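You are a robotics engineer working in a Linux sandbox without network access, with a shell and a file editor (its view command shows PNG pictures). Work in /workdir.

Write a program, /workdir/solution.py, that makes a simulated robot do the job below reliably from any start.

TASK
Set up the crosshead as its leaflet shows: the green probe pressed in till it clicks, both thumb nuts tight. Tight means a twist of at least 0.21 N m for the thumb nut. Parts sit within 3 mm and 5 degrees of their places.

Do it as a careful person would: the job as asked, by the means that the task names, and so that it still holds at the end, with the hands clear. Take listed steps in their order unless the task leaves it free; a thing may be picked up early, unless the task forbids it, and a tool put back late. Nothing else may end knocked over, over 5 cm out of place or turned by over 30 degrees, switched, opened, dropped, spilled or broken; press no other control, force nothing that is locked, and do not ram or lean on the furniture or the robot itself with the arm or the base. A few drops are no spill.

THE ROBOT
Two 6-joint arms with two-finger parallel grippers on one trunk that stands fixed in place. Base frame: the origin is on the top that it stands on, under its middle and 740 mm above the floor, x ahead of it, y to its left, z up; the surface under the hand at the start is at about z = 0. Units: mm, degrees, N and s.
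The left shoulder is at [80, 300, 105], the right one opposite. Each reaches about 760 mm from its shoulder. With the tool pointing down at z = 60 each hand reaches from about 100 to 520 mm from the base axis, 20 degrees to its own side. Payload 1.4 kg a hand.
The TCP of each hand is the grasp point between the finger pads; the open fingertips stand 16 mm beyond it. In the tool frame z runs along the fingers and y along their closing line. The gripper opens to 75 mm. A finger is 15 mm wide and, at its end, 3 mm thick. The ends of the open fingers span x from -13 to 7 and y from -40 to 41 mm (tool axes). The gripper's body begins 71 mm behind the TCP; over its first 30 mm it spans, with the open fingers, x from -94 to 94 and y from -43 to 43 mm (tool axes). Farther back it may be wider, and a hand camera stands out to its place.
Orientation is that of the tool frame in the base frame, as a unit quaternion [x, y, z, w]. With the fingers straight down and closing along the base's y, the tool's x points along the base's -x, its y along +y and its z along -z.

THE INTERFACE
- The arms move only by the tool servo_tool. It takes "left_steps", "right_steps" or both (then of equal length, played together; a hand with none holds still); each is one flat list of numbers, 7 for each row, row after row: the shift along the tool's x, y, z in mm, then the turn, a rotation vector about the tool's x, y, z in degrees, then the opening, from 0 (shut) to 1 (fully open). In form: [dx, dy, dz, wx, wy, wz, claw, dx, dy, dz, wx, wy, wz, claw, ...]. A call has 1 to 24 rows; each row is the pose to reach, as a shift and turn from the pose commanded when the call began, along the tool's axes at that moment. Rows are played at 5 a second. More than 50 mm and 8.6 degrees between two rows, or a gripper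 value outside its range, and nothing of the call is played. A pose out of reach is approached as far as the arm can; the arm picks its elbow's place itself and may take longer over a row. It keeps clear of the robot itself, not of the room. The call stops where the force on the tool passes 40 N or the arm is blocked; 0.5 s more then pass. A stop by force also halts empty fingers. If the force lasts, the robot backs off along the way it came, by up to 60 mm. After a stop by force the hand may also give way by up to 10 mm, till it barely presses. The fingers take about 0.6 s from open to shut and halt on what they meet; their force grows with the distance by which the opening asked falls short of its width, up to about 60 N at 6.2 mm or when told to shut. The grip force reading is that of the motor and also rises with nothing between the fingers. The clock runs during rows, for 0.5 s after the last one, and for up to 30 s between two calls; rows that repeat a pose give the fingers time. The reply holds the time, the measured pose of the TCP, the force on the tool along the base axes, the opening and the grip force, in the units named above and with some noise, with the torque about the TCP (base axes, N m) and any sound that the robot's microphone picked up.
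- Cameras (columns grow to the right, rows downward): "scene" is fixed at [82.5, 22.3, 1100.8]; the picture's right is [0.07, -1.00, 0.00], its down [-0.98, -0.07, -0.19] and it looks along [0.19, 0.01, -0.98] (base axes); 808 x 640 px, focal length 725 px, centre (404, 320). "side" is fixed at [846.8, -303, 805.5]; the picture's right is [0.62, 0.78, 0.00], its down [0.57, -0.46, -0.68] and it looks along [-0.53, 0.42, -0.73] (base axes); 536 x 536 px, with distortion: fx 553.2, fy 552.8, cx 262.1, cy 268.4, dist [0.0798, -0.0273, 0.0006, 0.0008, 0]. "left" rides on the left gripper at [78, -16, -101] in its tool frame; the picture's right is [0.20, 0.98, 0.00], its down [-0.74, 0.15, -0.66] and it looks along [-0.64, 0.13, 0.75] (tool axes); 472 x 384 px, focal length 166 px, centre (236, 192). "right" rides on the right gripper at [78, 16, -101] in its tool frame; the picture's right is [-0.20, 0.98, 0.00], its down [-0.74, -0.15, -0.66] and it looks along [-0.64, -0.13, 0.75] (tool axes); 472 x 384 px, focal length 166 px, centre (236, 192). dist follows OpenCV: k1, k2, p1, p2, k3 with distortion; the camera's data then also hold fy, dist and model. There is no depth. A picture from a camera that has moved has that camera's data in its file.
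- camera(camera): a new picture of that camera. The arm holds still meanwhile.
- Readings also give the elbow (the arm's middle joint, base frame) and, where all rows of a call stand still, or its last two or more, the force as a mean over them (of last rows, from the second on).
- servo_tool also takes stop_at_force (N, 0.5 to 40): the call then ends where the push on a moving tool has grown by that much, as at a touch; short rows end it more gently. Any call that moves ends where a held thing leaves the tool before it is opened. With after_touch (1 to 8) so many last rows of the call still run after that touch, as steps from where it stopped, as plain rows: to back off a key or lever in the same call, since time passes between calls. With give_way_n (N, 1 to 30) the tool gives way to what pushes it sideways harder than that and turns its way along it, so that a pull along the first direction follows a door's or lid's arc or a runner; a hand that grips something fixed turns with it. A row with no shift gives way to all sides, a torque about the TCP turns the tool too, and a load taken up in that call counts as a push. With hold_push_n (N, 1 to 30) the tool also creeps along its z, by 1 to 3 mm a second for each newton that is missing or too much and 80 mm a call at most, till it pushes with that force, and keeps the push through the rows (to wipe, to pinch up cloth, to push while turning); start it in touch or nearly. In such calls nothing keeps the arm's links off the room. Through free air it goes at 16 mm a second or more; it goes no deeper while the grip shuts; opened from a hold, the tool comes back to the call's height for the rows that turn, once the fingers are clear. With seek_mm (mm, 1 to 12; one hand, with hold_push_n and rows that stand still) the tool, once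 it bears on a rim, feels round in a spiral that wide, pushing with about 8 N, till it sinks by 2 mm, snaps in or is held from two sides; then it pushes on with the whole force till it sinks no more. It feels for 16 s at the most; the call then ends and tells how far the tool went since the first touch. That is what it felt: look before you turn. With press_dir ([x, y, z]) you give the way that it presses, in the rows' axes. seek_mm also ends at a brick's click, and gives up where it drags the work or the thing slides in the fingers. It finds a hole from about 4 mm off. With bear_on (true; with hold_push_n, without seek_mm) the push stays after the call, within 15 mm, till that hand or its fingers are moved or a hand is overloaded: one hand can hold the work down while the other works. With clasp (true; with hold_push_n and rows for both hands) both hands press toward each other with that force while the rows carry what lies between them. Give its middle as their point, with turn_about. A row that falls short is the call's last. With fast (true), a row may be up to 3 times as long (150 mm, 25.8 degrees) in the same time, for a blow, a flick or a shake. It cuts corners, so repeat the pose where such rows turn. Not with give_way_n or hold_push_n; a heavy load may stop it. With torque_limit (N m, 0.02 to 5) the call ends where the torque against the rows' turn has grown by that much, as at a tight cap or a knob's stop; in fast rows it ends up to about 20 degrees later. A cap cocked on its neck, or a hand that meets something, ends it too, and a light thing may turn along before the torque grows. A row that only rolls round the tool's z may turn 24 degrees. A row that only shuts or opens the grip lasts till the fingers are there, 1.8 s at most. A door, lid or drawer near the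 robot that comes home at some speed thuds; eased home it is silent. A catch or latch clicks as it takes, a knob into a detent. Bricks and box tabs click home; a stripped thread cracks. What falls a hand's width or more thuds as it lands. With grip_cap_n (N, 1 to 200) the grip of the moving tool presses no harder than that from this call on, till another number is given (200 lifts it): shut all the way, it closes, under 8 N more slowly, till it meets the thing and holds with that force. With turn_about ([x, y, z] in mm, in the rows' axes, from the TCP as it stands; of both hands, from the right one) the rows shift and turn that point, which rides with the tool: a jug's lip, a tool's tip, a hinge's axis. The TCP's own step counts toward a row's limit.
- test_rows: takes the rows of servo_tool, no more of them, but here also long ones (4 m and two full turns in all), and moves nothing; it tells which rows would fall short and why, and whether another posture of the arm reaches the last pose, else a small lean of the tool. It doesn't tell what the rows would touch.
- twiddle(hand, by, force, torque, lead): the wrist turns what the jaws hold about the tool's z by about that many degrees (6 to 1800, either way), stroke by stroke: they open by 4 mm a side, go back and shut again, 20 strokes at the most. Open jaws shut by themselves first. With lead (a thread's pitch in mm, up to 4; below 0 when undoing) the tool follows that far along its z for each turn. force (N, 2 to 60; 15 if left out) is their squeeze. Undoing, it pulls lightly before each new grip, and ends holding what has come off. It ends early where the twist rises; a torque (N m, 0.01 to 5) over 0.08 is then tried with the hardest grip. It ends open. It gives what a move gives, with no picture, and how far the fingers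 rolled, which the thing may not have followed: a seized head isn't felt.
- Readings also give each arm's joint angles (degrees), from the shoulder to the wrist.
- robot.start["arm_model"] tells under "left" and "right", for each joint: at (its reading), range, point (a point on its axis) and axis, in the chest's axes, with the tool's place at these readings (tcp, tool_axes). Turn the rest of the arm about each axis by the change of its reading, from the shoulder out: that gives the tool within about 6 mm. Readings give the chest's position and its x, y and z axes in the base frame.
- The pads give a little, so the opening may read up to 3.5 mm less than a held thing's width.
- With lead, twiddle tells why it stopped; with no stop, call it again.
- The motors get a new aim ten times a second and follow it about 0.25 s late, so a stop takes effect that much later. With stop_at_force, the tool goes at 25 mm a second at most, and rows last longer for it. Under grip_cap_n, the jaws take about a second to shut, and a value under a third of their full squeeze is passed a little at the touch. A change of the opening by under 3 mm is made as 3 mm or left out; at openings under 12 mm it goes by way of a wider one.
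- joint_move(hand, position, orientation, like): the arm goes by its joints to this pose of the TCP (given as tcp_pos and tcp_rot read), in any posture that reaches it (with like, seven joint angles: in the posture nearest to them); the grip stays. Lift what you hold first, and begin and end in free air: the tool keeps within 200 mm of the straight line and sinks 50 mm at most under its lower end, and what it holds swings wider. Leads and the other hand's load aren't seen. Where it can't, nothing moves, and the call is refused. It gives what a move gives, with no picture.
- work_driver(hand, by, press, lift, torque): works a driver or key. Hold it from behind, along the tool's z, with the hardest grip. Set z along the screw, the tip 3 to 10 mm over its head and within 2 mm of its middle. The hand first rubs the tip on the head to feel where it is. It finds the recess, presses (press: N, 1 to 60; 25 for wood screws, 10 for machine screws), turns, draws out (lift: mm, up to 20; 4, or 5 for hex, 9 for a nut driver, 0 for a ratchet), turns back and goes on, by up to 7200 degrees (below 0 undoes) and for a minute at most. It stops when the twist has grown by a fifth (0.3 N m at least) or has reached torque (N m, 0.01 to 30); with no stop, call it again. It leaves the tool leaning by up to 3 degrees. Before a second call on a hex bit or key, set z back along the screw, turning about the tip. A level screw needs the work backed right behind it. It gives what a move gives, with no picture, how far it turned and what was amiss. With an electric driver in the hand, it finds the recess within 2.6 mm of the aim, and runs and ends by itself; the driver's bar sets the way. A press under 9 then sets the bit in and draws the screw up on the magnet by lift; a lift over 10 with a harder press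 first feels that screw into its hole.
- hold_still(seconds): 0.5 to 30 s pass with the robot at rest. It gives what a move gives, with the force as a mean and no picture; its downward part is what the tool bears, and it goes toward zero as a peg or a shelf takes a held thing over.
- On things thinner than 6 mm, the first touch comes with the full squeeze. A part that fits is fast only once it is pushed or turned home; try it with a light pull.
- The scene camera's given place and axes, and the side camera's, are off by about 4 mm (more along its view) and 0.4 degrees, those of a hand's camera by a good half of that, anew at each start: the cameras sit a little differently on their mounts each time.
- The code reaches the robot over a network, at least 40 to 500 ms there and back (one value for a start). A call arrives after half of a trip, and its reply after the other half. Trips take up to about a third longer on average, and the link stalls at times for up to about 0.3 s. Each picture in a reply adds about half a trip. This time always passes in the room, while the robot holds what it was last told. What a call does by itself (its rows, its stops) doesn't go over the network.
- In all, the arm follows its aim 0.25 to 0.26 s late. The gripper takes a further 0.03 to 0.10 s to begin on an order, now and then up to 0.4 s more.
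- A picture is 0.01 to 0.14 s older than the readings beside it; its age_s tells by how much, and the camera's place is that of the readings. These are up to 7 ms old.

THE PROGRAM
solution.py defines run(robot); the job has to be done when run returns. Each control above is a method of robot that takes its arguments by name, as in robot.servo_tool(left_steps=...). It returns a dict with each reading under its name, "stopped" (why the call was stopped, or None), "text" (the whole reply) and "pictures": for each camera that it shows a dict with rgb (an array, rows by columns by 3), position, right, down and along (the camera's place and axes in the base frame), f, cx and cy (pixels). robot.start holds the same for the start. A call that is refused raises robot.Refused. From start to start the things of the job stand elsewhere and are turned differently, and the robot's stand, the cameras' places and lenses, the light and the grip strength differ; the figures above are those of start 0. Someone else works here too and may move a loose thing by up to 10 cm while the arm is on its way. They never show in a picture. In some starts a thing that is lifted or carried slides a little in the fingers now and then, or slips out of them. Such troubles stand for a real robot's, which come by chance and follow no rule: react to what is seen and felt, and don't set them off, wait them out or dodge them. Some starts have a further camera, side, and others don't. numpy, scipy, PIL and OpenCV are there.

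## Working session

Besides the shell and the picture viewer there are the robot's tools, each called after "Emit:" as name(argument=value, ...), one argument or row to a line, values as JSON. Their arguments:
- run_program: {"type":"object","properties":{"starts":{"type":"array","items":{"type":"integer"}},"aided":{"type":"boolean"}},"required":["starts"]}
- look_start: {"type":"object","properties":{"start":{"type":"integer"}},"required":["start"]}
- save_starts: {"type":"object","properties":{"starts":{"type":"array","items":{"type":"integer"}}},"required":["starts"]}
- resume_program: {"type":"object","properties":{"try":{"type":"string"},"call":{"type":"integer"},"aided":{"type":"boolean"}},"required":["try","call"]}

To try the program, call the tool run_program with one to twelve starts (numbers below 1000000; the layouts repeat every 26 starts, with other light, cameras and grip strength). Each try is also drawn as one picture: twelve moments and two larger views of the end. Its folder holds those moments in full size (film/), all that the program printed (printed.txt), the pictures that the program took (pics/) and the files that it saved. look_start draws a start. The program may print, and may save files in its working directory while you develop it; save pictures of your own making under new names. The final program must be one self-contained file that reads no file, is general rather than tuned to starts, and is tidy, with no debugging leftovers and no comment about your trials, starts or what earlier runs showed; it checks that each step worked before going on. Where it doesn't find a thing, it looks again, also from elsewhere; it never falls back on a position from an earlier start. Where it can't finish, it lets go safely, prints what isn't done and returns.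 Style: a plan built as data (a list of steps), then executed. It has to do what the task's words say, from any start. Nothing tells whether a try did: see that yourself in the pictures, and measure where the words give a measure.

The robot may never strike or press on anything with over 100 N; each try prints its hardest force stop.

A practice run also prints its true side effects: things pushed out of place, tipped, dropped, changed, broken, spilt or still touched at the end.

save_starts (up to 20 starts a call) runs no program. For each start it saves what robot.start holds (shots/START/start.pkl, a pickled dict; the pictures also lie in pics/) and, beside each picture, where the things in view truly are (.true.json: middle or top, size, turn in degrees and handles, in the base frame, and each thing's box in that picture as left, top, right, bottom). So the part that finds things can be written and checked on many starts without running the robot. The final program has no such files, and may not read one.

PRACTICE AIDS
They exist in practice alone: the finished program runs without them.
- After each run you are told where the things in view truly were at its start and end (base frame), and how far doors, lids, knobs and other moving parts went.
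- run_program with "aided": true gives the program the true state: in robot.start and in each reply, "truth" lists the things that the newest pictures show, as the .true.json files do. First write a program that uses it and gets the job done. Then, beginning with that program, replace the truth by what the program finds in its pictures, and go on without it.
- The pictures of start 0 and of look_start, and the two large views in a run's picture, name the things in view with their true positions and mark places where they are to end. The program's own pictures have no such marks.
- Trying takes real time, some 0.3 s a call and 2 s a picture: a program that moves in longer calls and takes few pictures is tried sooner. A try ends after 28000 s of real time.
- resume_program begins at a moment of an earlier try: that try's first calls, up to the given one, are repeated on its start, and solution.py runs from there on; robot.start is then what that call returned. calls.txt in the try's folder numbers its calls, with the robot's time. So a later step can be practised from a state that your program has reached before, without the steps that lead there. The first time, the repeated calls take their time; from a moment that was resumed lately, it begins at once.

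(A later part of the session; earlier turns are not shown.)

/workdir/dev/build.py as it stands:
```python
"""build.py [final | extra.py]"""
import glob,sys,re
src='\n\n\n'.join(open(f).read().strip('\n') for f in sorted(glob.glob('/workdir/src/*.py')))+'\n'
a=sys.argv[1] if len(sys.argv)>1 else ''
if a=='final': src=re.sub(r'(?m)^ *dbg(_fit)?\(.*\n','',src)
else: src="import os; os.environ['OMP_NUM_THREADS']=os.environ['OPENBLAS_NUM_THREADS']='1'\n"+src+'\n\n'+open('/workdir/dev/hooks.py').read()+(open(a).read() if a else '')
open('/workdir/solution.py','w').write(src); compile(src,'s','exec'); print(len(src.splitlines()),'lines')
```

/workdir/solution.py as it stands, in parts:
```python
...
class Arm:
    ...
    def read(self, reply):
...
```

```bash
cd /workdir; ls runs | tail -8; grep -nE "TROUBLE|RESULT|Traceback|hold nut|shut" runs/072_start253/log.txt | head -40; echo ----; tail -20 runs/072_start253/log.txt; echo ---; cat runs/072_start253/printed.txt | tail -20
```

```text
071_start253
071_start279
071_start45
071_start97
072_start123
072_start149
072_start175
072_start253
53:32 t77 hold nut left 12.92 tilt 50 [4.66 0.   9.71] -80 -10 bank 0.00
68:43 t98 shut 28.30 56.50 [ 0.53  0.18  0.69 -0.05 -0.03  0.05] [-0.92  0.65  0.43]
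73:49 t111 TROUBLE the nut slipped out of the fingers
92:69 t170 hold nut right 19.33 tilt 53 [5.03 0.   9.86] 15 bank 0.17
106:82 t207 shut 29.70 56.10 [-0.21  0.1  -1.68  0.14  0.16  0.26] [-1.06 -0.93  0.07]
120:100 t241 RESULT nuts 2
----
80 t204 settling 8 [0.25 0.96 1.21] [ 0.09 -0.51  0.48 -0.53  0.18  0.33] [2.51 1.09 0.11]
81 t206 settling 8 [0.24 0.13 0.53] [ 0.08 -0.47  0.32 -0.4   0.16  0.34] [-1.57 -1.15 -0.38]
81 t206 at grasp [-0.53  0.14 -0.1  -0.04 -0.11  0.  ] [-1.57 -1.15 -0.38]
82 t207 shut 29.70 56.10 [-0.21  0.1  -1.68  0.14  0.16  0.26] [-1.06 -0.93  0.07]
84 t209 #18 grip nut agree 0.50 n 76
84 t209 #19 slid nut agree 0.65 n 66
86 t209 set down [190. 240.   0.] 80.00 [7.20]
88 t220 swept right [76.41 29.27 99.4  -5.09 85.29 -2.73] [ 0.11 -0.    0.18 -0.95 -0.19  0.08] [-3.07 -1.72 -3.29] True
89 t220 #20 grip nut agree 0.69 n 73
89 t220 settling 8 [-3.15 -2.01  4.3 ] [ 0.11 -0.    0.18 -0.95 -0.19  0.08] [-0.26 -0.3   0.43]
90 t223 settling 8 [-1.36 -0.98 -1.79] [-0.1   0.03 -0.06 -0.64 -0.17  0.2 ] [-0.09  0.1   0.28]
91 t225 settling 8 [-0.48 -0.36 -1.39] [-0.16 -0.1  -0.15 -0.67 -0.12  0.28] [-0.57 -1.8  -0.64]
92 t227 settling 8 [0.85 0.72 0.49] [-0.12 -0.24  0.11 -0.81 -0.18  0.22] [-0.09  0.7  -0.37]
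93 t229 settling 8 [-0.16 -0.47 -1.8 ] [-0.11 -0.36 -0.1  -0.43 -0.25  0.06] [ 0.1   1.52 -0.61]
94 t231 settling 8 [ 0.04 -0.86 -2.  ] [-0.11 -0.49 -0.43 -0.14 -0.36 -0.11] [-0.07 -0.02 -1.42]
95 t232 settling 8 [ 0.29 -0.38  0.72] [ 0.04 -0.49 -0.17 -0.69  0.   -0.15] [-0.36 -0.23 -1.18]
100 t241 NUT DOWN 2
100 t241 RESULT nuts 2
102 t249 swept right [ -0.3  -15.43  57.18 -30.4   89.97   0.3 ] [ 0.12  0.03 -0.35 -0.13  0.33 -0.07] [-5.49 -0.61  1.21] False
103 t249 END real 221
---
```

```bash
cd /workdir; grep -nE "TROUBLE|RESULT|Traceback|hold nut|shut" runs/072_start175/log.txt | head -40; cat dev/e16.py; wc -l src/*.py
```

```text
60:38 t112 hold nut right 8.57 tilt 30 [1.51 0.   8.25] 30 bank 0.00
68:44 t135 TROUBLE the nut is not where it was seen
90:67 t224 hold nut right 3.83 tilt 25 [0.81 0.   7.82] 20 bank 0.00
105:78 t251 shut 28.70 56.20 [-0.58  0.41  0.02 -0.09 -0.1  -0.19] [2.74 1.03 0.52]
114:91 t272 hold nut right 18.59 tilt 53 [ 4.03  0.   11.86] 25 bank 0.00
127:102 t304 shut 26.60 56.00 [-3.07 -0.04 -2.32  0.03 -0.31  0.06] [-1.7  -1.   -0.37]
138:117 t327 RESULT nuts 2
def devrun(robot):
    job=Job(robot)
    for k in range(5): job.perform(PLAN[k])
    reach=lambda t:min(norm((t.place-a.chain.base)[:2]) for a in job.arms)
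    class Done(Exception): pass
    sd=job.set_down; n=[0]
    def set_down(arm,seat=None):
        th=arm.held; sd(arm,seat)
        if th.kind=='nut': th.fixed=True; n[0]+=1; dbg('NUT DOWN',n[0])
        if n[0]==2 or _t.time()-_T0>800: raise Done
    job.set_down=set_down
    def far(job,seat):
        while True:
            dbg('NUTS',*[(t.place[:2].round().tolist(),round(reach(t))) for t in job.loose('nut')])
            near=[t for t in job.loose('nut') if reach(t)<560]
            if near and not n[0]: near[0].fixed=True; n[0]+=1; continue
            hold=job.fetch(seat); job.set_down(hold.arm,seat)
    fp=job.find_parts
    cand=job.candidates
    job.candidates=lambda *a:[t for t in cand(*a) if not any(o.fixed and o.kind=='nut' and norm(o.place-t.place)<30 for o in job.things)]
    def find_parts(*a):
        if _t.time()-_T0>800: raise Done
        fp(*a); dbg('NUTS',*[(t.place[:2].round().tolist(),round(reach(t))) for t in job.loose('nut')])
    job.find_parts=find_parts
    job.fit=lambda seat:None
    try: dbg('RESULT',_perform(job,Step('far',far,(NUTS[0],))))
    except Done: dbg('RESULT nuts',n[0])
    job.clear_way(); job.picture('scene')
   125 src/a_geometry.py
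   195 src/b_shapes.py
   164 src/c_sight.py
   129 src/d_kinematics.py
   308 src/e_arm.py
   203 src/f_survey.py
   218 src/g_planning.py
   176 src/h_work.py
   747 src/i_job.py
    46 src/z_plan.py
  2311 total
```

```bash
cd /workdir; python dev/build.py final; python dev/lint.py; python -c "import ast;ast.parse(open('solution.py').read());print('ok')"; grep -nE "dbg|_T0|open\(|import " solution.py; cp solution.py final_073.py; rm -rf src_073; cp -r src src_073; wc solution.py; diff final_065.py solution.py | head -300
```

```text
2293 lines
unused arg edges eye
long []
dbg 0
ok
5:import contextlib
6:import functools
7:import itertools
8:import re
9:from dataclasses import dataclass, field, replace
11:import cv2
12:import numpy as np
13:from scipy.optimize import least_squares
14:from scipy.spatial.transform import Rotation
1480:    def swing_open(self, heading):
1490:        self.swing_open(heading)
1519:        self.swing_open(self.middle)
  2293  14803 117977 solution.py
318a319,324
> def leaflet_gap(spheres, things):
>     """For each set of spheres the least gap to the leaflet, which is light and whose place is known only roughly."""
>     gaps = [distance(spheres[..., :3], [t]) - spheres[..., 3] for t in things if t.kind == "leaflet"]
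>     return np.min([np.full(spheres.shape[:-1], 40.0), *gaps], 0).min(-1)
> 
> 
586c592
<         found += [(-44, 0, -120, 38), (-44, 0, -160, 42), (74, 16 * camera_side, -105, 28)]
---
>         found += [(-44, 0, -120, 38), (-44, 0, -160, 42), (70, 16 * camera_side, -108, 28)]
628a635,638
> class Misjudged(Trouble):
>     """A close look has shown a part to lie where the planned move does not reach it."""
> 
> 
686a697,700
>     def stretched(self, q):
>         """Whether the hand is so far out that the arm sways and sticks more than elsewhere."""
>         return norm((self.chain.forward(q)[:3, 3] - self.chain.base)[:2]) > 540
> 
723c737
<         if self.chain.self_gap(q).min() > 35:
---
>         if not (self.chain.self_gap(q) < 35).any():
777a792,793
>         if free and self.stretched(postures[-1]):
>             aims += aims[-1:] * 6  # time for the sway to die down
784c800
<         """Moves smoothly through postures in free air."""
---
>         """Moves smoothly through postures in free air; an arm that ends stretched out slows down early, lest it sway."""
791,792c807,809
<         ticks = np.arange(1, int(rows[-1]) + 4)
<         speeds = np.minimum(np.minimum(ticks / 2, ticks[::-1] / 3), 1)
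---
>         ease = 9 if self.stretched(corners[-1]) else 3
>         ticks = np.arange(int(rows[-1]) + ease) + 1
>         speeds = np.minimum(np.minimum(1.5 * ticks, ticks[::-1]) / ease, 1)
825,826c842,843
<         bias = self.bias
<         for tries_left in range(4, -1, -1):
---
>         bias, tries = self.bias, 8 if self.stretched(self.q) else 4
>         for tries_left in range(tries, -1, -1):
828c845
<             if miss < (tolerance * (1.6 - 0.15 * tries_left) if tries_left else 3.5):
---
>             if miss < (tolerance * (1.6 - 0.6 * tries_left / tries) if tries_left else 3.5):
1121c1138,1140
< OTHER_GRIPS = {"heater": [(0, 0, 6)], "plate": [(x, 0, 0) for x in (-38, -20, 20, 38)]}  # shifts of the fingertips
---
> OTHER_GRIPS = {  # shifts of the fingertips, and how awkward each is
>     "heater": [(0, 0, 6, 1)], "nut": [(-1, 0, 2, 4), (-3.5, 0, 2.5, 9)],
>     "plate": [(x, 0, 0, abs(x) / 6) for x in (-38, -20, 20, 38)]}
1154c1173
<     loose = fine and not (seating and kind == "plate")
---
>     loose = fine and not (seating and kind in ("plate", "nut"))
1156c1175
<     places = np.array([(0, 0, 0), *(OTHER_GRIPS.get(kind, ()) if loose else ())], float)
---
>     places = np.array([(0, 0, 0, 0), *(OTHER_GRIPS.get(kind, ()) if loose else ())], float)
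1160,1161c1179,1180
<     awkward = norm(places, axis=1)[:, None] / 6 + np.minimum(awkward, 9 if flat_out else 99)
<     return np.concatenate([grasp(kind, place, tilts, 0) for place in places]), awkward.ravel()
---
>     awkward = places[:, 3:] + np.minimum(awkward, 9 if flat_out else 99)
>     return np.concatenate([grasp(kind, place, tilts, 0) for place in places[:, :3]]), awkward.ravel()
1189a1209,1216
> def way_down(arm, T, rise):
>     """The postures over a tool pose and at it."""
>     postures = arm.posture(np.array([raised(T, rise), T]))
>     if not (postures[:, 2] > 17).all():
>         raise Misjudged(f"the part lies too far for the {arm.side} arm")
>     return postures
> 
> 
1204c1231
<         cost += (np.abs(q[0, :, 5]) + np.abs(q[0, :, 4] - 90)) / 90
---
>         cost += (np.abs(q[0, :, 5]) + np.abs(q[0, :, 4] - 90)) / 90 + np.maximum(36 - q[-1, :, 2], 0)
1259a1287,1288
>     fine = np.isfinite(costs)
>     costs[fine] += np.maximum(22 - leaflet_gap(arm.spheres(arm.posture(tools[:, able][fine]), 0), things), 0)
1287c1316,1319
<     """Postures that lead the arm and what it holds to a goal, clear of the things and no farther out than needed."""
---
>     """Postures that lead the arm and what it holds to a goal, clear of the things and no farther out than needed.
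> 
>     Behind the robot and at its sides the room is unseen, so the hand keeps in there if it can.
>     """
1292a1325,1326
>     outward = np.array([-1, np.sign(arm.chain.base[1]), 0])
>     bounds = np.maximum(((poses[:2, :3, 3] - arm.chain.base) * outward).max(0) + 60, 220)
1305c1339,1340
<         return np.where(gaps < (at_ends - doubt - 2 + away / 8).min(1), gaps, 40).min()
---
>         gap = np.where(gaps < (at_ends - doubt - 2 + away / 8).min(1), gaps, 40).min()
>         return gap if ((tool - arm.chain.base) * outward < bounds).all() else min(gap, 20)
1755,1756c1790,1791
<         spread = np.array([10, 10, 0.3, 0, 0, 0 if is_round(thing) else 6])
<         fit = fit_shape(view, thing.shape, thing.T, spread, level(thing.T), view.T @ seen, self.solids(thing))
---
>         fit, freer = (fit_shape(view, thing.shape, thing.T, np.array([10, 10, sink, 0, 0, 0 if is_round(thing) else 6]),
>                                 level(thing.T), view.T @ seen, self.solids(thing)) for sink in (0.3, 2))
1759a1795,1797
>         flat_view = unit(thing.place - view.T[:3, 3])[2] > -0.45
>         if flat_view and thing.shape.radius > 10 and fit.agreement < 0.96 * freer.agreement:
>             fit = freer  # seen this flat, a part's width tells its distance better than the table's height does
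1767c1805
<         postures, seen = postures[np.all(self.in_sight(arm, postures, part), 0)], []
---
>         postures, seen = postures[np.all(self.in_sight(arm, postures, part)[:2], 0)], []
1782c1820
<         """Whether the hand's camera has a free view of a thing, for many postures."""
---
>         """For many postures: whether the hand's camera sees a thing, does so off the fingers, and well past the leaflet."""
1787,1788c1825,1827
<         free = clearance(np.concatenate([rays, 0 * rays[..., :1]], -1), self.known("leaflet", "block", "rack")) > 3
<         return (y > -0.9 * z) & (np.abs(x) < z) & (free | (thing.bottom > 15)), y < -0.25 * z
---
>         rays = np.concatenate([rays, 0 * rays[..., :1]], -1)
>         free = (clearance(rays, self.known("leaflet", "block", "rack")) > 3) | (thing.bottom > 15)
>         return (y > -0.9 * z) & (np.abs(x) < z) & free, y < -0.25 * z, leaflet_gap(rays, self.things) > 18
1797c1836,1837
<         free, off_fingers = self.in_sight(arm, postures, thing)
---
>         free, off_fingers, past_leaflet = self.in_sight(arm, postures, thing)
>         good = free & off_fingers & (clearance(arm.spheres(postures, OPENING), self.things) > 22)
1799c1839
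<         for q in postures[free & off_fingers & (clearance(arm.spheres(postures, OPENING), self.things) > 22)][:3]:
---
>         for q in [*postures[good & past_leaflet], *postures[good & ~past_leaflet]][:3]:
1803,1804c1843,1845
<         self.travel(arm, raised(aim(), rise), opening)
<         if sighted and self.in_sight(arm, arm.q[None], thing)[0].all():
---
>         self.move(arm, way_down(arm, aim(), rise)[0], opening)
>         free, _, past_leaflet = self.in_sight(arm, arm.q[None], thing)
>         if sighted and free.all() and past_leaflet.all():
1807a1849
>         way_down(arm, aim(), rise)
2017,2019c2059,2071
<     def reach_for(self, seat):
<         """The hold by which a part goes to its seat. A part that has none is first brought to a better place."""
<         for moves in range(9):
---
>     def next_hold(self, things, seat, impatient):
>         """A hold that brings one of some like parts to its seat or, if that is hard, a part to a better place."""
>         direct = self.choose(things, seat)
>         if direct and (direct.cost < 1.5 * EASY or seat.kind == "probe" or impatient):
>             return direct
>         relay = self.choose(things)
>         if direct and (not relay or direct.cost < relay.cost + 12):
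>             return direct
>         return relay or self.blocker(things[0])
> 
>     def fetch(self, seat):
>         """Takes up a part for a seat, after setting it down elsewhere or drawing it nearer if need be."""
>         for moves in range(12):
2024,2034c2076,2083
<             direct = self.choose(things, seat)
<             if direct and (direct.cost < 1.5 * EASY or seat.kind == "probe" or moves > 3):
<                 return direct
<             relay = self.choose(things)
<             if direct and (not relay or direct.cost < relay.cost + 12):
<                 return direct
<             if relay := relay or self.blocker(things[0]):
<                 self.take(relay)
<                 self.set_down(relay.arm, seat)
<             else:
<                 self.rake(things[0])
---
>             with contextlib.suppress(Misjudged):
>                 if not (hold := self.next_hold(things, seat, moves > 3)):
>                     self.rake(things[0])
>                     continue
>                 self.take(hold)
>                 if hold.put is not None:
>                     return hold
>                 self.set_down(hold.arm, seat)
2046c2095
<         hold = self.reach_for(seat)
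---
>         hold = self.fetch(seat)
2048d2096
<         self.take(hold)
2178c2226
<         for _ in range(10):
---
>         for _ in range(14):
```

Emit:
run_program(
  starts=[280,281,282,283,284,285,286,287,288,289,290,305],
)

```text
start 280: the program ran to its end; ended at 1365 s after 854 calls; force stops 0; side effects: none; picture: runs/073_start280/film.png
truly, at the start (base frame, mm): flow sleeve middle [202.0, -166.0, 20.0], turned -40.0 degrees; brass guider middle [171.0, 46.0, 22.0], turned -72.0 degrees; melt ring middle [278.0, -287.0, 8.0], turned 7.0 degrees; die carrier middle [268.0, 1.0, 11.0], turned -117.0 degrees; nosed die middle [84.0, -122.0, 13.0], turned -53.0 degrees; clamp plate middle [577.0, -333.0, 5.0], turned 138.0 degrees; thrust collar middle [474.0, -116.0, 5.0], turned 70.0 degrees; thrust collar middle [266.0, -378.0, 5.0], turned 50.0 degrees; cartridge heater middle [585.0, -477.0, 29.0], turned 64.0 degrees; cartridge heater middle [440.0, -223.0, 29.0], turned -176.0 degrees; cartridge heater middle [411.0, -40.0, 29.0], turned -121.0 degrees; cartridge heater middle [482.0, -373.0, 29.0], turned -99.0 degrees; thumb nut middle [476.0, -268.0, 7.0], turned -50.0 degrees; thumb nut middle [501.0, -463.0, 7.0], turned -84.0 degrees; heat probe middle [548.0, -166.0, 45.0], turned -45.0 degrees; tooling clipboard middle [244.0, 392.0, 6.0], turned -38.0 degrees
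truly, at the end (base frame, mm): flow sleeve middle [353.0, -177.0, 60.0], turned -89.0 degrees; brass guider middle [354.0, -177.0, 90.0], turned 163.0 degrees; melt ring middle [353.0, -176.0, 88.0], turned 63.0 degrees; die carrier middle [353.0, -176.0, 101.0], turned 159.0 degrees; nosed die middle [353.0, -176.0, 117.0], turned -138.0 degrees; clamp plate middle [353.0, -176.0, 126.0], turned 135.0 degrees; thrust collar middle [383.0, -206.0, 135.0], turned 52.0 degrees; thrust collar middle [324.0, -147.0, 136.0], turned 125.0 degrees; cartridge heater middle [354.0, -234.0, 61.0], turned 138.0 degrees; cartridge heater middle [410.0, -177.0, 61.0], turned -111.0 degrees; cartridge heater middle [297.0, -177.0, 61.0], turned -126.0 degrees; cartridge heater middle [354.0, -120.0, 61.0], turned -24.0 degrees; thumb nut middle [324.0, -147.0, 147.0], turned 123.0 degrees; thumb nut middle [383.0, -207.0, 146.0], turned 150.0 degrees; heat probe middle [324.0, -206.0, 69.0], turned -23.0 degrees
The crosshead is set up.

start 281: the program ran to its end; ended at 1451 s after 829 calls; force stops 0; side effects: none; picture: runs/073_start281/film.png
truly, at the start (base frame, mm): flow sleeve middle [283.0, -317.0, 20.0], turned -16.0 degrees; brass guider middle [439.0, -9.0, 22.0], turned 90.0 degrees; melt ring middle [532.0, -332.0, 8.0], turned -85.0 degrees; die carrier middle [324.0, 197.0, 11.0], turned 62.0 degrees; nosed die middle [145.0, 21.0, 13.0], turned -38.0 degrees; clamp plate middle [471.0, -169.0, 5.0], turned -53.0 degrees; thrust collar middle [181.0, -191.0, 5.0], turned -180.0 degrees; thrust collar middle [258.0, -55.0, 5.0], turned -167.0 degrees; cartridge heater middle [375.0, -583.0, 29.0], turned 22.0 degrees; cartridge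 heater middle [528.0, -270.0, 29.0], turned 152.0 degrees; cartridge heater middle [368.0, -298.0, 29.0], turned -26.0 degrees; cartridge heater middle [519.0, -414.0, 29.0], turned -113.0 degrees; thumb nut middle [319.0, -388.0, 7.0], turned 99.0 degrees; thumb nut middle [320.0, -481.0, 7.0], turned -29.0 degrees; heat probe middle [470.0, -305.0, 45.0], turned -90.0 degrees; tooling clipboard middle [650.0, 305.0, 6.0], turned -83.0 degrees
truly, at the end (base frame, mm): flow sleeve middle [325.0, -175.0, 60.0], turned 74.0 degrees; brass guider middle [325.0, -175.0, 90.0], turned 142.0 degrees; melt ring middle [324.0, -175.0, 88.0], turned 20.0 degrees; die carrier middle [324.0, -174.0, 101.0], turned 12.0 degrees; nosed die middle [325.0, -175.0, 117.0], turned -48.0 degrees; clamp plate middle [325.0, -176.0, 126.0], turned -91.0 degrees; thrust collar middle [325.0, -217.0, 135.0], turned 111.0 degrees; thrust collar middle [326.0, -133.0, 136.0], turned 149.0 degrees; cartridge heater middle [365.0, -215.0, 61.0], turned 42.0 degrees; cartridge heater middle [285.0, -215.0, 61.0], turned 152.0 degrees; cartridge heater middle [365.0, -135.0, 61.0], turned -5.0 degrees; cartridge heater middle [285.0, -135.0, 61.0], turned -113.0 degrees; thumb nut middle [325.0, -133.0, 147.0], turned -76.0 degrees; thumb nut middle [325.0, -217.0, 146.0], turned -144.0 degrees; heat probe middle [283.0, -175.0, 69.0], turned -90.0 degrees
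The crosshead is set up.

start 282: the program ran to its end; ended at 1127 s after 881 calls; force stops 0; side effects: none; picture: runs/073_start282/film.png
truly, at the start (base frame, mm): flow sleeve middle [400.0, 460.0, 20.0], turned -129.0 degrees; brass guider middle [377.0, 232.0, 22.0], turned 81.0 degrees; melt ring middle [506.0, 251.0, 8.0], turned -1.0 degrees; die carrier middle [431.0, 335.0, 11.0], turned -99.0 degrees; nosed die middle [475.0, 136.0, 13.0], turned -43.0 degrees; clamp plate middle [300.0, -104.0, 5.0], turned -96.0 degrees; thrust collar middle [400.0, -249.0, 5.0], turned 97.0 degrees; thrust collar middle [184.0, 188.0, 5.0], turned -47.0 degrees; cartridge heater middle [445.0, 221.0, 29.0], turned -89.0 degrees; cartridge heater middle [424.0, 35.0, 29.0], turned -171.0 degrees; cartridge heater middle [546.0, 38.0, 29.0], turned -173.0 degrees; cartridge heater middle [524.0, 130.0, 29.0], turned -151.0 degrees; thumb nut middle [261.0, -300.0, 7.0], turned 74.0 degrees; thumb nut middle [369.0, -58.0, 7.0], turned 153.0 degrees; heat probe middle [470.0, -5.0, 45.0], turned -90.0 degrees; die polish tin middle [680.0, -405.0, 18.0], turned -42.0 degrees
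truly, at the end (base frame, mm): flow sleeve middle [325.0, 125.0, 60.0], turned 121.0 degrees; brass guider middle [325.0, 125.0, 90.0], turned -79.0 degrees; melt ring middle [324.0, 126.0, 88.0], turned -69.0 degrees; die carrier middle [324.0, 126.0, 101.0], turned -168.0 degrees; nosed die middle [324.0, 126.0, 117.0], turned -92.0 degrees; clamp plate middle [325.0, 125.0, 126.0], turned -91.0 degrees; thrust collar middle [325.0, 83.0, 135.0], turned 145.0 degrees; thrust collar middle [326.0, 167.0, 136.0], turned -68.0 degrees; cartridge heater middle [365.0, 165.0, 61.0], turned -56.0 degrees; cartridge heater middle [365.0, 85.0, 61.0], turned -90.0 degrees; cartridge heater middle [285.0, 85.0, 61.0], turned -133.0 degrees; cartridge heater middle [285.0, 165.0, 61.0], turned -119.0 degrees; thumb nut middle [325.0, 83.0, 146.0], turned 17.0 degrees; thumb nut middle [325.0, 167.0, 147.0], turned -65.0 degrees; heat probe middle [283.0, 125.0, 69.0], turned -49.0 degrees
The crosshead is set up.

start 283: the program ran to its end; ended at 1316 s after 888 calls; force stops 0; side effects: none; picture: runs/073_start283/film.png
truly, at the start (base frame, mm): flow sleeve middle [425.0, 484.0, 20.0], turned -93.0 degrees; brass guider middle [229.0, 472.0, 22.0], turned 106.0 degrees; melt ring middle [300.0, 386.0, 8.0], turned -94.0 degrees; die carrier middle [401.0, 394.0, 11.0], turned 53.0 degrees; nosed die middle [288.0, 452.0, 13.0], turned 127.0 degrees; clamp plate middle [196.0, 99.0, 5.0], turned 74.0 degrees; thrust collar middle [444.0, 168.0, 5.0], turned 8.0 degrees; thrust collar middle [442.0, 233.0, 5.0], turned -138.0 degrees; cartridge heater middle [407.0, 63.0, 29.0], turned 62.0 degrees; cartridge heater middle [511.0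, -160.0, 29.0], turned -64.0 degrees; cartridge heater middle [303.0, 9.0, 29.0], turned -99.0 degrees; cartridge heater middle [342.0, -123.0, 29.0], turned -92.0 degrees; thumb nut middle [348.0, -57.0, 7.0], turned 159.0 degrees; thumb nut middle [562.0, -29.0, 7.0], turned -138.0 degrees; heat probe middle [470.0, 95.0, 45.0], turned -90.0 degrees; crosshead leaflet middle [651.0, 275.0, 133.0], turned -82.0 degrees
truly, at the end (base frame, mm): flow sleeve middle [325.0, 225.0, 60.0], turned 157.0 degrees; brass guider middle [325.0, 225.0, 90.0], turned -33.0 degrees; melt ring middle [324.0, 226.0, 88.0], turned 167.0 degrees; die carrier middle [324.0, 226.0, 101.0], turned -37.0 degrees; nosed die middle [324.0, 226.0, 117.0], turned 38.0 degrees; clamp plate middle [325.0, 226.0, 126.0], turned 90.0 degrees; thrust collar middle [326.0, 267.0, 136.0], turned 69.0 degrees; thrust collar middle [325.0, 182.0, 135.0], turned -59.0 degrees; cartridge heater middle [365.0, 185.0, 61.0], turned 72.0 degrees; cartridge heater middle [285.0, 185.0, 61.0], turned -44.0 degrees; cartridge heater middle [365.0, 265.0, 61.0], turned -28.0 degrees; cartridge heater middle [285.0, 265.0, 61.0], turned -22.0 degrees; thumb nut middle [325.0, 267.0, 147.0], turned -55.0 degrees; thumb nut middle [325.0, 183.0, 147.0], turned 64.0 degrees; heat probe middle [283.0, 225.0, 69.0], turned -59.0 degrees
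The crosshead is set up.

start 284: the program ran to its end; ended at 1367 s after 862 calls; force stops 0; side effects: none; picture: runs/073_start284/film.png
truly, at the start (base frame, mm): flow sleeve middle [361.0, 624.0, 20.0], turned -17.0 degrees; brass guider middle [367.0, 379.0, 22.0], turned 111.0 degrees; melt ring middle [165.0, 200.0, 8.0], turned -33.0 degrees; die carrier middle [186.0, 390.0, 11.0], turned -140.0 degrees; nosed die middle [314.0, 445.0, 13.0], turned 78.0 degrees; clamp plate middle [334.0, -38.0, 5.0], turned -163.0 degrees; thrust collar middle [405.0, 78.0, 5.0], turned -27.0 degrees; thrust collar middle [251.0, 74.0, 5.0], turned -37.0 degrees; cartridge heater middle [204.0, 105.0, 29.0], turned 178.0 degrees; cartridge heater middle [511.0, -53.0, 29.0], turned -52.0 degrees; cartridge heater middle [470.0, 240.0, 29.0], turned -171.0 degrees; cartridge heater middle [376.0, -143.0, 29.0], turned 161.0 degrees; thumb nut middle [156.0, 56.0, 7.0], turned 95.0 degrees; thumb nut middle [547.0, 56.0, 7.0], turned -141.0 degrees; heat probe middle [470.0, 95.0, 45.0], turned -90.0 degrees; crosshead leaflet middle [657.0, 338.0, 133.0], turned -95.0 degrees
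truly, at the end (base frame, mm): flow sleeve middle [325.0, 225.0, 60.0], turned -156.0 degrees; brass guider middle [325.0, 225.0, 90.0], turned -7.0 degrees; melt ring middle [325.0, 225.0, 88.0], turned -112.0 degrees; die carrier middle [324.0, 225.0, 101.0], turned 81.0 degrees; nosed die middle [325.0, 226.0, 117.0], turned -13.0 degrees; clamp plate middle [326.0, 226.0, 126.0], turned 90.0 degrees; thrust collar middle [325.0, 182.0, 135.0], turned -17.0 degrees; thrust collar middle [326.0, 266.0, 136.0], turned 2.0 degrees; cartridge heater middle [365.0, 265.0, 61.0], turned -113.0 degrees; cartridge heater middle [285.0, 185.0, 61.0], turned -13.0 degrees; cartridge heater middle [365.0, 185.0, 61.0], turned 179.0 degrees; cartridge heater middle [285.0, 265.0, 61.0], turned -140.0 degrees; thumb nut middle [325.0, 267.0, 147.0], turned -72.0 degrees; thumb nut middle [325.0, 183.0, 146.0], turned 31.0 degrees; heat probe middle [283.0, 225.0, 69.0], turned -61.0 degrees
The crosshead is set up.

start 285: the program ran to its end; ended at 1186 s after 889 calls; force stops 0; side effects: none; picture: runs/073_start285/film.png
truly, at the start (base frame, mm): flow sleeve middle [306.0, 429.0, 20.0], turned 124.0 degrees; brass guider middle [333.0, 512.0, 22.0], turned 33.0 degrees; melt ring middle [502.0, 347.0, 8.0], turned 17.0 degrees; die carrier middle [204.0, 359.0, 11.0], turned 3.0 degrees; nosed die middle [481.0, 209.0, 13.0], turned -165.0 degrees; clamp plate middle [268.0, -41.0, 5.0], turned 152.0 degrees; thrust collar middle [230.0, 93.0, 5.0], turned -164.0 degrees; thrust collar middle [532.0, 208.0, 5.0], turned 162.0 degrees; cartridge heater middle [549.0, 128.0, 29.0], turned 44.0 degrees; cartridge heater middle [274.0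, 65.0, 29.0], turned 142.0 degrees; cartridge heater middle [333.0, 10.0, 29.0], turned 53.0 degrees; cartridge heater middle [212.0, -138.0, 29.0], turned -148.0 degrees; thumb nut middle [505.0, 144.0, 7.0], turned 167.0 degrees; thumb nut middle [323.0, 65.0, 7.0], turned 163.0 degrees; heat probe middle [470.0, 95.0, 45.0], turned -90.0 degrees; crosshead leaflet middle [687.0, 302.0, 133.0], turned -90.0 degrees
truly, at the end (base frame, mm): flow sleeve middle [325.0, 225.0, 60.0], turned 3.0 degrees; brass guider middle [325.0, 225.0, 90.0], turned -97.0 degrees; melt ring middle [325.0, 225.0, 88.0], turned -73.0 degrees; die carrier middle [325.0, 225.0, 101.0], turned 20.0 degrees; nosed die middle [325.0, 225.0, 117.0], turned 135.0 degrees; clamp plate middle [325.0, 225.0, 126.0], turned 89.0 degrees; thrust collar middle [326.0, 267.0, 136.0], turned -124.0 degrees; thrust collar middle [325.0, 183.0, 135.0], turned 150.0 degrees; cartridge heater middle [285.0, 185.0, 61.0], turned 74.0 degrees; cartridge heater middle [365.0, 265.0, 61.0], turned -157.0 degrees; cartridge heater middle [365.0, 185.0, 61.0], turned 74.0 degrees; cartridge heater middle [285.0, 265.0, 61.0], turned -116.0 degrees; thumb nut middle [325.0, 183.0, 146.0], turned -92.0 degrees; thumb nut middle [325.0, 267.0, 147.0], turned -35.0 degrees; heat probe middle [283.0, 225.0, 69.0], turned -60.0 degrees
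The crosshead is set up.

start 286: the program ran to its end; ended at 1360 s after 848 calls; force stops 0; side effects: none; picture: runs/073_start286/film.png
truly, at the start (base frame, mm): flow sleeve middle [339.0, 306.0, 20.0], turned -126.0 degrees; brass guider middle [468.0, 252.0, 22.0], turned -176.0 degrees; melt ring middle [242.0, 438.0, 8.0], turned 2.0 degrees; die carrier middle [524.0, 328.0, 11.0], turned 9.0 degrees; nosed die middle [230.0, 236.0, 13.0], turned -85.0 degrees; clamp plate middle [245.0, -90.0, 5.0], turned -106.0 degrees; thrust collar middle [448.0, 147.0, 5.0], turned 154.0 degrees; thrust collar middle [282.0, -207.0, 5.0], turned 37.0 degrees; cartridge heater middle [552.0, 87.0, 29.0], turned -161.0 degrees; cartridge heater middle [210.0, 9.0, 29.0], turned -168.0 degrees; cartridge heater middle [421.0, 26.0, 29.0], turned 98.0 degrees; cartridge heater middle [430.0, -316.0, 29.0], turned 170.0 degrees; thumb nut middle [325.0, -144.0, 7.0], turned 171.0 degrees; thumb nut middle [146.0, 137.0, 7.0], turned -137.0 degrees; heat probe middle [470.0, -5.0, 45.0], turned -90.0 degrees; die polish tin middle [680.0, -405.0, 18.0], turned -42.0 degrees
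truly, at the end (base frame, mm): flow sleeve middle [325.0, 125.0, 60.0], turned 144.0 degrees; brass guider middle [325.0, 126.0, 90.0], turned 104.0 degrees; melt ring middle [325.0, 126.0, 88.0], turned -119.0 degrees; die carrier middle [324.0, 126.0, 101.0], turned -62.0 degrees; nosed die middle [325.0, 126.0, 117.0], turned -166.0 degrees; clamp plate middle [325.0, 125.0, 126.0], turned -91.0 degrees; thrust collar middle [325.0, 83.0, 135.0], turned 176.0 degrees; thrust collar middle [326.0, 167.0, 136.0], turned 82.0 degrees; cartridge heater middle [285.0, 165.0, 61.0], turned -141.0 degrees; cartridge heater middle [365.0, 165.0, 61.0], turned -88.0 degrees; cartridge heater middle [365.0, 85.0, 61.0], turned 38.0 degrees; cartridge heater middle [285.0, 85.0, 61.0], turned 179.0 degrees; thumb nut middle [325.0, 83.0, 146.0], turned 21.0 degrees; thumb nut middle [325.0, 167.0, 147.0], turned -18.0 degrees; heat probe middle [283.0, 125.0, 69.0], turned -49.0 degrees
The crosshead is set up.

start 287: the program ran to its end; ended at 1894 s after 1126 calls; force stops 0; side effects: none; picture: runs/073_start287/film.png
truly, at the start (base frame, mm): flow sleeve middle [488.0, 87.0, 20.0], turned 98.0 degrees; brass guider middle [169.0, 221.0, 22.0], turned 98.0 degrees; melt ring middle [482.0, 192.0, 8.0], turned 86.0 degrees; die carrier middle [404.0, 273.0, 11.0], turned -112.0 degrees; nosed die middle [452.0, 419.0, 13.0], turned 93.0 degrees; clamp plate middle [370.0, -29.0, 5.0], turned 26.0 degrees; thrust collar middle [209.0, -64.0, 5.0], turned 8.0 degrees; thrust collar middle [329.0, -263.0, 5.0], turned -31.0 degrees; cartridge heater middle [318.0, -167.0, 29.0], turned 149.0 degrees; cartridge heater middle [501.0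, -10.0, 29.0], turned 106.0 degrees; cartridge heater middle [540.0, -47.0, 29.0], turned -94.0 degrees; cartridge heater middle [372.0, -157.0, 29.0], turned -88.0 degrees; thumb nut middle [151.0, 105.0, 7.0], turned -90.0 degrees; thumb nut middle [210.0, -119.0, 7.0], turned -153.0 degrees; heat probe middle [470.0, -5.0, 45.0], turned -90.0 degrees; crosshead leaflet middle [675.0, 164.0, 133.0], turned -91.0 degrees
truly, at the end (base frame, mm): flow sleeve middle [325.0, 125.0, 60.0], turned 26.0 degrees; brass guider middle [325.0, 125.0, 90.0], turned -173.0 degrees; melt ring middle [324.0, 126.0, 88.0], turned 175.0 degrees; die carrier middle [324.0, 126.0, 101.0], turned -173.0 degrees; nosed die middle [325.0, 126.0, 117.0], turned 13.0 degrees; clamp plate middle [325.0, 126.0, 126.0], turned 89.0 degrees; thrust collar middle [325.0, 167.0, 136.0], turned 45.0 degrees; thrust collar middle [325.0, 82.0, 135.0], turned 22.0 degrees; cartridge heater middle [365.0, 165.0, 61.0], turned 158.0 degrees; cartridge heater middle [285.0, 85.0, 61.0], turned 145.0 degrees; cartridge heater middle [285.0, 165.0, 61.0], turned -74.0 degrees; cartridge heater middle [365.0, 85.0, 61.0], turned -73.0 degrees; thumb nut middle [325.0, 167.0, 147.0], turned 61.0 degrees; thumb nut middle [325.0, 83.0, 146.0], turned 45.0 degrees; heat probe middle [283.0, 125.0, 69.0], turned -50.0 degrees
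The crosshead is set up.

start 288: the program ran to its end; ended at 1064 s after 816 calls; force stops 0; side effects: none; picture: runs/073_start288/film.png
truly, at the start (base frame, mm): flow sleeve middle [362.0, 373.0, 20.0], turned 159.0 degrees; brass guider middle [363.0, 286.0, 22.0], turned -138.0 degrees; melt ring middle [194.0, 58.0, 8.0], turned 44.0 degrees; die carrier middle [205.0, 326.0, 11.0], turned 148.0 degrees; nosed die middle [535.0, 462.0, 13.0], turned 108.0 degrees; clamp plate middle [289.0, -123.0, 5.0], turned -60.0 degrees; thrust collar middle [184.0, 239.0, 5.0], turned -128.0 degrees; thrust collar middle [354.0, -240.0, 5.0], turned -92.0 degrees; cartridge heater middle [478.0, 157.0, 29.0], turned 68.0 degrees; cartridge heater middle [88.0, -59.0, 29.0], turned -16.0 degrees; cartridge heater middle [509.0, 102.0, 29.0], turned 97.0 degrees; cartridge heater middle [521.0, 52.0, 29.0], turned 78.0 degrees; thumb nut middle [387.0, -94.0, 7.0], turned 106.0 degrees; thumb nut middle [400.0, 14.0, 7.0], turned -133.0 degrees; heat probe middle [470.0, -5.0, 45.0], turned -90.0 degrees; die polish tin middle [680.0, -405.0, 18.0], turned -42.0 degrees
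truly, at the end (base frame, mm): flow sleeve middle [325.0, 125.0, 60.0], turned 47.0 degrees; brass guider middle [325.0, 125.0, 90.0], turned 132.0 degrees; melt ring middle [324.0, 126.0, 88.0], turned 75.0 degrees; die carrier middle [324.0, 125.0, 101.0], turned 177.0 degrees; nosed die middle [325.0, 125.0, 117.0], turned 24.0 degrees; clamp plate middle [325.0, 124.0, 126.0], turned -91.0 degrees; thrust collar middle [325.0, 83.0, 135.0], turned -54.0 degrees; thrust collar middle [326.0, 167.0, 136.0], turned -56.0 degrees; cartridge heater middle [365.0, 85.0, 61.0], turned 68.0 degrees; cartridge heater middle [365.0, 165.0, 61.0], turned 4.0 degrees; cartridge heater middle [285.0, 165.0, 61.0], turned 136.0 degrees; cartridge heater middle [285.0, 85.0, 61.0], turned 81.0 degrees; thumb nut middle [325.0, 167.0, 147.0], turned -76.0 degrees; thumb nut middle [325.0, 83.0, 146.0], turned 123.0 degrees; heat probe middle [283.0, 125.0, 69.0], turned -50.0 degrees
The crosshead is set up.

start 289: the program ran to its end; ended at 1531 s after 991 calls; force stops 0; side effects: none; picture: runs/073_start289/film.png
truly, at the start (base frame, mm): flow sleeve middle [476.0, 120.0, 20.0], turned -141.0 degrees; brass guider middle [125.0, 124.0, 22.0], turned -120.0 degrees; melt ring middle [389.0, 280.0, 8.0], turned -161.0 degrees; die carrier middle [264.0, 191.0, 11.0], turned 127.0 degrees; nosed die middle [506.0, 236.0, 13.0], turned -118.0 degrees; clamp plate middle [219.0, -38.0, 5.0], turned -60.0 degrees; thrust collar middle [170.0, 194.0, 5.0], turned -111.0 degrees; thrust collar middle [368.0, -284.0, 5.0], turned 52.0 degrees; cartridge heater middle [352.0, -139.0, 29.0], turned 85.0 degrees; cartridge heater middle [466.0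, 17.0, 29.0], turned 101.0 degrees; cartridge heater middle [284.0, -131.0, 29.0], turned 120.0 degrees; cartridge heater middle [257.0, -307.0, 29.0], turned -175.0 degrees; thumb nut middle [602.0, -228.0, 7.0], turned -10.0 degrees; thumb nut middle [372.0, -61.0, 7.0], turned 26.0 degrees; heat probe middle [470.0, -55.0, 45.0], turned -90.0 degrees; copper paste tin middle [710.0, -345.0, 30.0], turned -52.0 degrees
truly, at the end (base frame, mm): flow sleeve middle [325.0, 75.0, 60.0], turned 145.0 degrees; brass guider middle [325.0, 76.0, 90.0], turned -168.0 degrees; melt ring middle [324.0, 76.0, 88.0], turned 120.0 degrees; die carrier middle [324.0, 76.0, 101.0], turned 118.0 degrees; nosed die middle [324.0, 76.0, 117.0], turned -178.0 degrees; clamp plate middle [325.0, 75.0, 126.0], turned -91.0 degrees; thrust collar middle [325.0, 32.0, 135.0], turned -163.0 degrees; thrust collar middle [326.0, 117.0, 136.0], turned 75.0 degrees; cartridge heater middle [365.0, 35.0, 61.0], turned -117.0 degrees; cartridge heater middle [285.0, 115.0, 61.0], turned 160.0 degrees; cartridge heater middle [365.0, 115.0, 61.0], turned 121.0 degrees; cartridge heater middle [285.0, 35.0, 61.0], turned -134.0 degrees; thumb nut middle [325.0, 33.0, 146.0], turned 135.0 degrees; thumb nut middle [325.0, 117.0, 147.0], turned 87.0 degrees; heat probe middle [283.0, 75.0, 69.0], turned -119.0 degrees
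The crosshead is set up.

start 290: the program ran to its end; ended at 3725 s after 2216 calls; force stops 0; side effects: none; picture: runs/073_start290/film.png
truly, at the start (base frame, mm): flow sleeve middle [173.0, -169.0, 20.0], turned 45.0 degrees; brass guider middle [466.0, 116.0, 22.0], turned -100.0 degrees; melt ring middle [464.0, -92.0, 8.0], turned 154.0 degrees; die carrier middle [248.0, 129.0, 11.0], turned -57.0 degrees; nosed die middle [139.0, -50.0, 13.0], turned 78.0 degrees; clamp plate middle [488.0, -562.0, 5.0], turned -147.0 degrees; thrust collar middle [361.0, -53.0, 5.0], turned 89.0 degrees; thrust collar middle [313.0, -321.0, 5.0], turned -44.0 degrees; cartridge heater middle [170.0, -255.0, 29.0], turned -1.0 degrees; cartridge heater middle [353.0, -353.0, 29.0], turned 2.0 degrees; cartridge heater middle [542.0, -228.0, 29.0], turned -32.0 degrees; cartridge heater middle [261.0, -372.0, 29.0], turned 33.0 degrees; thumb nut middle [480.0, -208.0, 7.0], turned 173.0 degrees; thumb nut middle [524.0, -364.0, 7.0], turned 151.0 degrees; heat probe middle [470.0, -305.0, 45.0], turned -90.0 degrees; tooling clipboard middle [650.0, 305.0, 6.0], turned -83.0 degrees
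truly, at the end (base frame, mm): flow sleeve middle [176.0, -183.0, 20.0], turned 136.0 degrees; brass guider middle [466.0, 116.0, 22.0], turned -100.0 degrees; melt ring middle [464.0, -92.0, 8.0], turned 154.0 degrees; die carrier middle [248.0, 129.0, 11.0], turned -57.0 degrees; nosed die middle [139.0, -50.0, 13.0], turned 78.0 degrees; clamp plate middle [488.0, -562.0, 5.0], turned -147.0 degrees; thrust collar middle [361.0, -53.0, 5.0], turned 89.0 degrees; thrust collar middle [313.0, -321.0, 5.0], turned -44.0 degrees; cartridge heater middle [170.0, -255.0, 29.0], turned -1.0 degrees; cartridge heater middle [353.0, -353.0, 29.0], turned 2.0 degrees; cartridge heater middle [542.0, -228.0, 29.0], turned -32.0 degrees; cartridge heater middle [261.0, -372.0, 29.0], turned 33.0 degrees; thumb nut middle [480.0, -208.0, 7.0], turned 173.0 degrees; thumb nut middle [524.0, -364.0, 7.0], turned 151.0 degrees; heat probe middle [470.0, -305.0, 45.0], turned -90.0 degrees
Stopped: the right hand was held back. Not done: fit the sleeve, fit the guider, fit the ring, fit the carrier, fit the die, fit the heater, fit the heater, fit the heater, fit the heater, fit the probe, press the probe in, fit the plate, fit the collar, fit the collar, check the collar, fit the nut, run the nut down, check the collar, fit the nut, run the nut down, tighten the nut, tighten the nut, tighten the nut, clear the hands.

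start 305: the program ran to its end; ended at 1335 s after 907 calls; force stops 0; side effects: none; picture: runs/073_start305/film.png
truly, at the start (base frame, mm): flow sleeve middle [277.0, 608.0, 20.0], turned 95.0 degrees; brass guider middle [441.0, 282.0, 22.0], turned -78.0 degrees; melt ring middle [414.0, 410.0, 8.0], turned 46.0 degrees; die carrier middle [184.0, 351.0, 11.0], turned -156.0 degrees; nosed die middle [431.0, 495.0, 13.0], turned -80.0 degrees; clamp plate middle [318.0, 23.0, 5.0], turned 21.0 degrees; thrust collar middle [327.0, -120.0, 5.0], turned 97.0 degrees; thrust collar middle [480.0, 209.0, 5.0], turned 140.0 degrees; cartridge heater middle [499.0, -130.0, 29.0], turned -94.0 degrees; cartridge heater middle [408.0, 67.0, 29.0], turned -56.0 degrees; cartridge heater middle [226.0, 19.0, 29.0], turned 116.0 degrees; cartridge heater middle [439.0, 194.0, 29.0], turned 98.0 degrees; thumb nut middle [682.0, 22.0, 7.0], turned -31.0 degrees; thumb nut middle [565.0, -14.0, 7.0], turned -114.0 degrees; heat probe middle [470.0, 95.0, 45.0], turned -90.0 degrees; crosshead leaflet middle [653.0, 283.0, 133.0], turned -93.0 degrees
truly, at the end (base frame, mm): flow sleeve middle [325.0, 225.0, 60.0], turned -54.0 degrees; brass guider middle [325.0, 225.0, 90.0], turned 173.0 degrees; melt ring middle [325.0, 225.0, 88.0], turned -54.0 degrees; die carrier middle [324.0, 226.0, 101.0], turned -116.0 degrees; nosed die middle [325.0, 226.0, 117.0], turned -170.0 degrees; clamp plate middle [325.0, 225.0, 126.0], turned -91.0 degrees; thrust collar middle [326.0, 267.0, 136.0], turned 147.0 degrees; thrust collar middle [325.0, 183.0, 135.0], turned 81.0 degrees; cartridge heater middle [285.0, 185.0, 61.0], turned -64.0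 degrees; cartridge heater middle [285.0, 265.0, 61.0], turned -15.0 degrees; cartridge heater middle [365.0, 265.0, 61.0], turned -164.0 degrees; cartridge heater middle [365.0, 185.0, 61.0], turned 118.0 degrees; thumb nut middle [325.0, 183.0, 147.0], turned -172.0 degrees; thumb nut middle [325.0, 267.0, 147.0], turned 52.0 degrees; heat probe middle [283.0, 225.0, 69.0], turned -60.0 degrees
The crosshead is set up.
```

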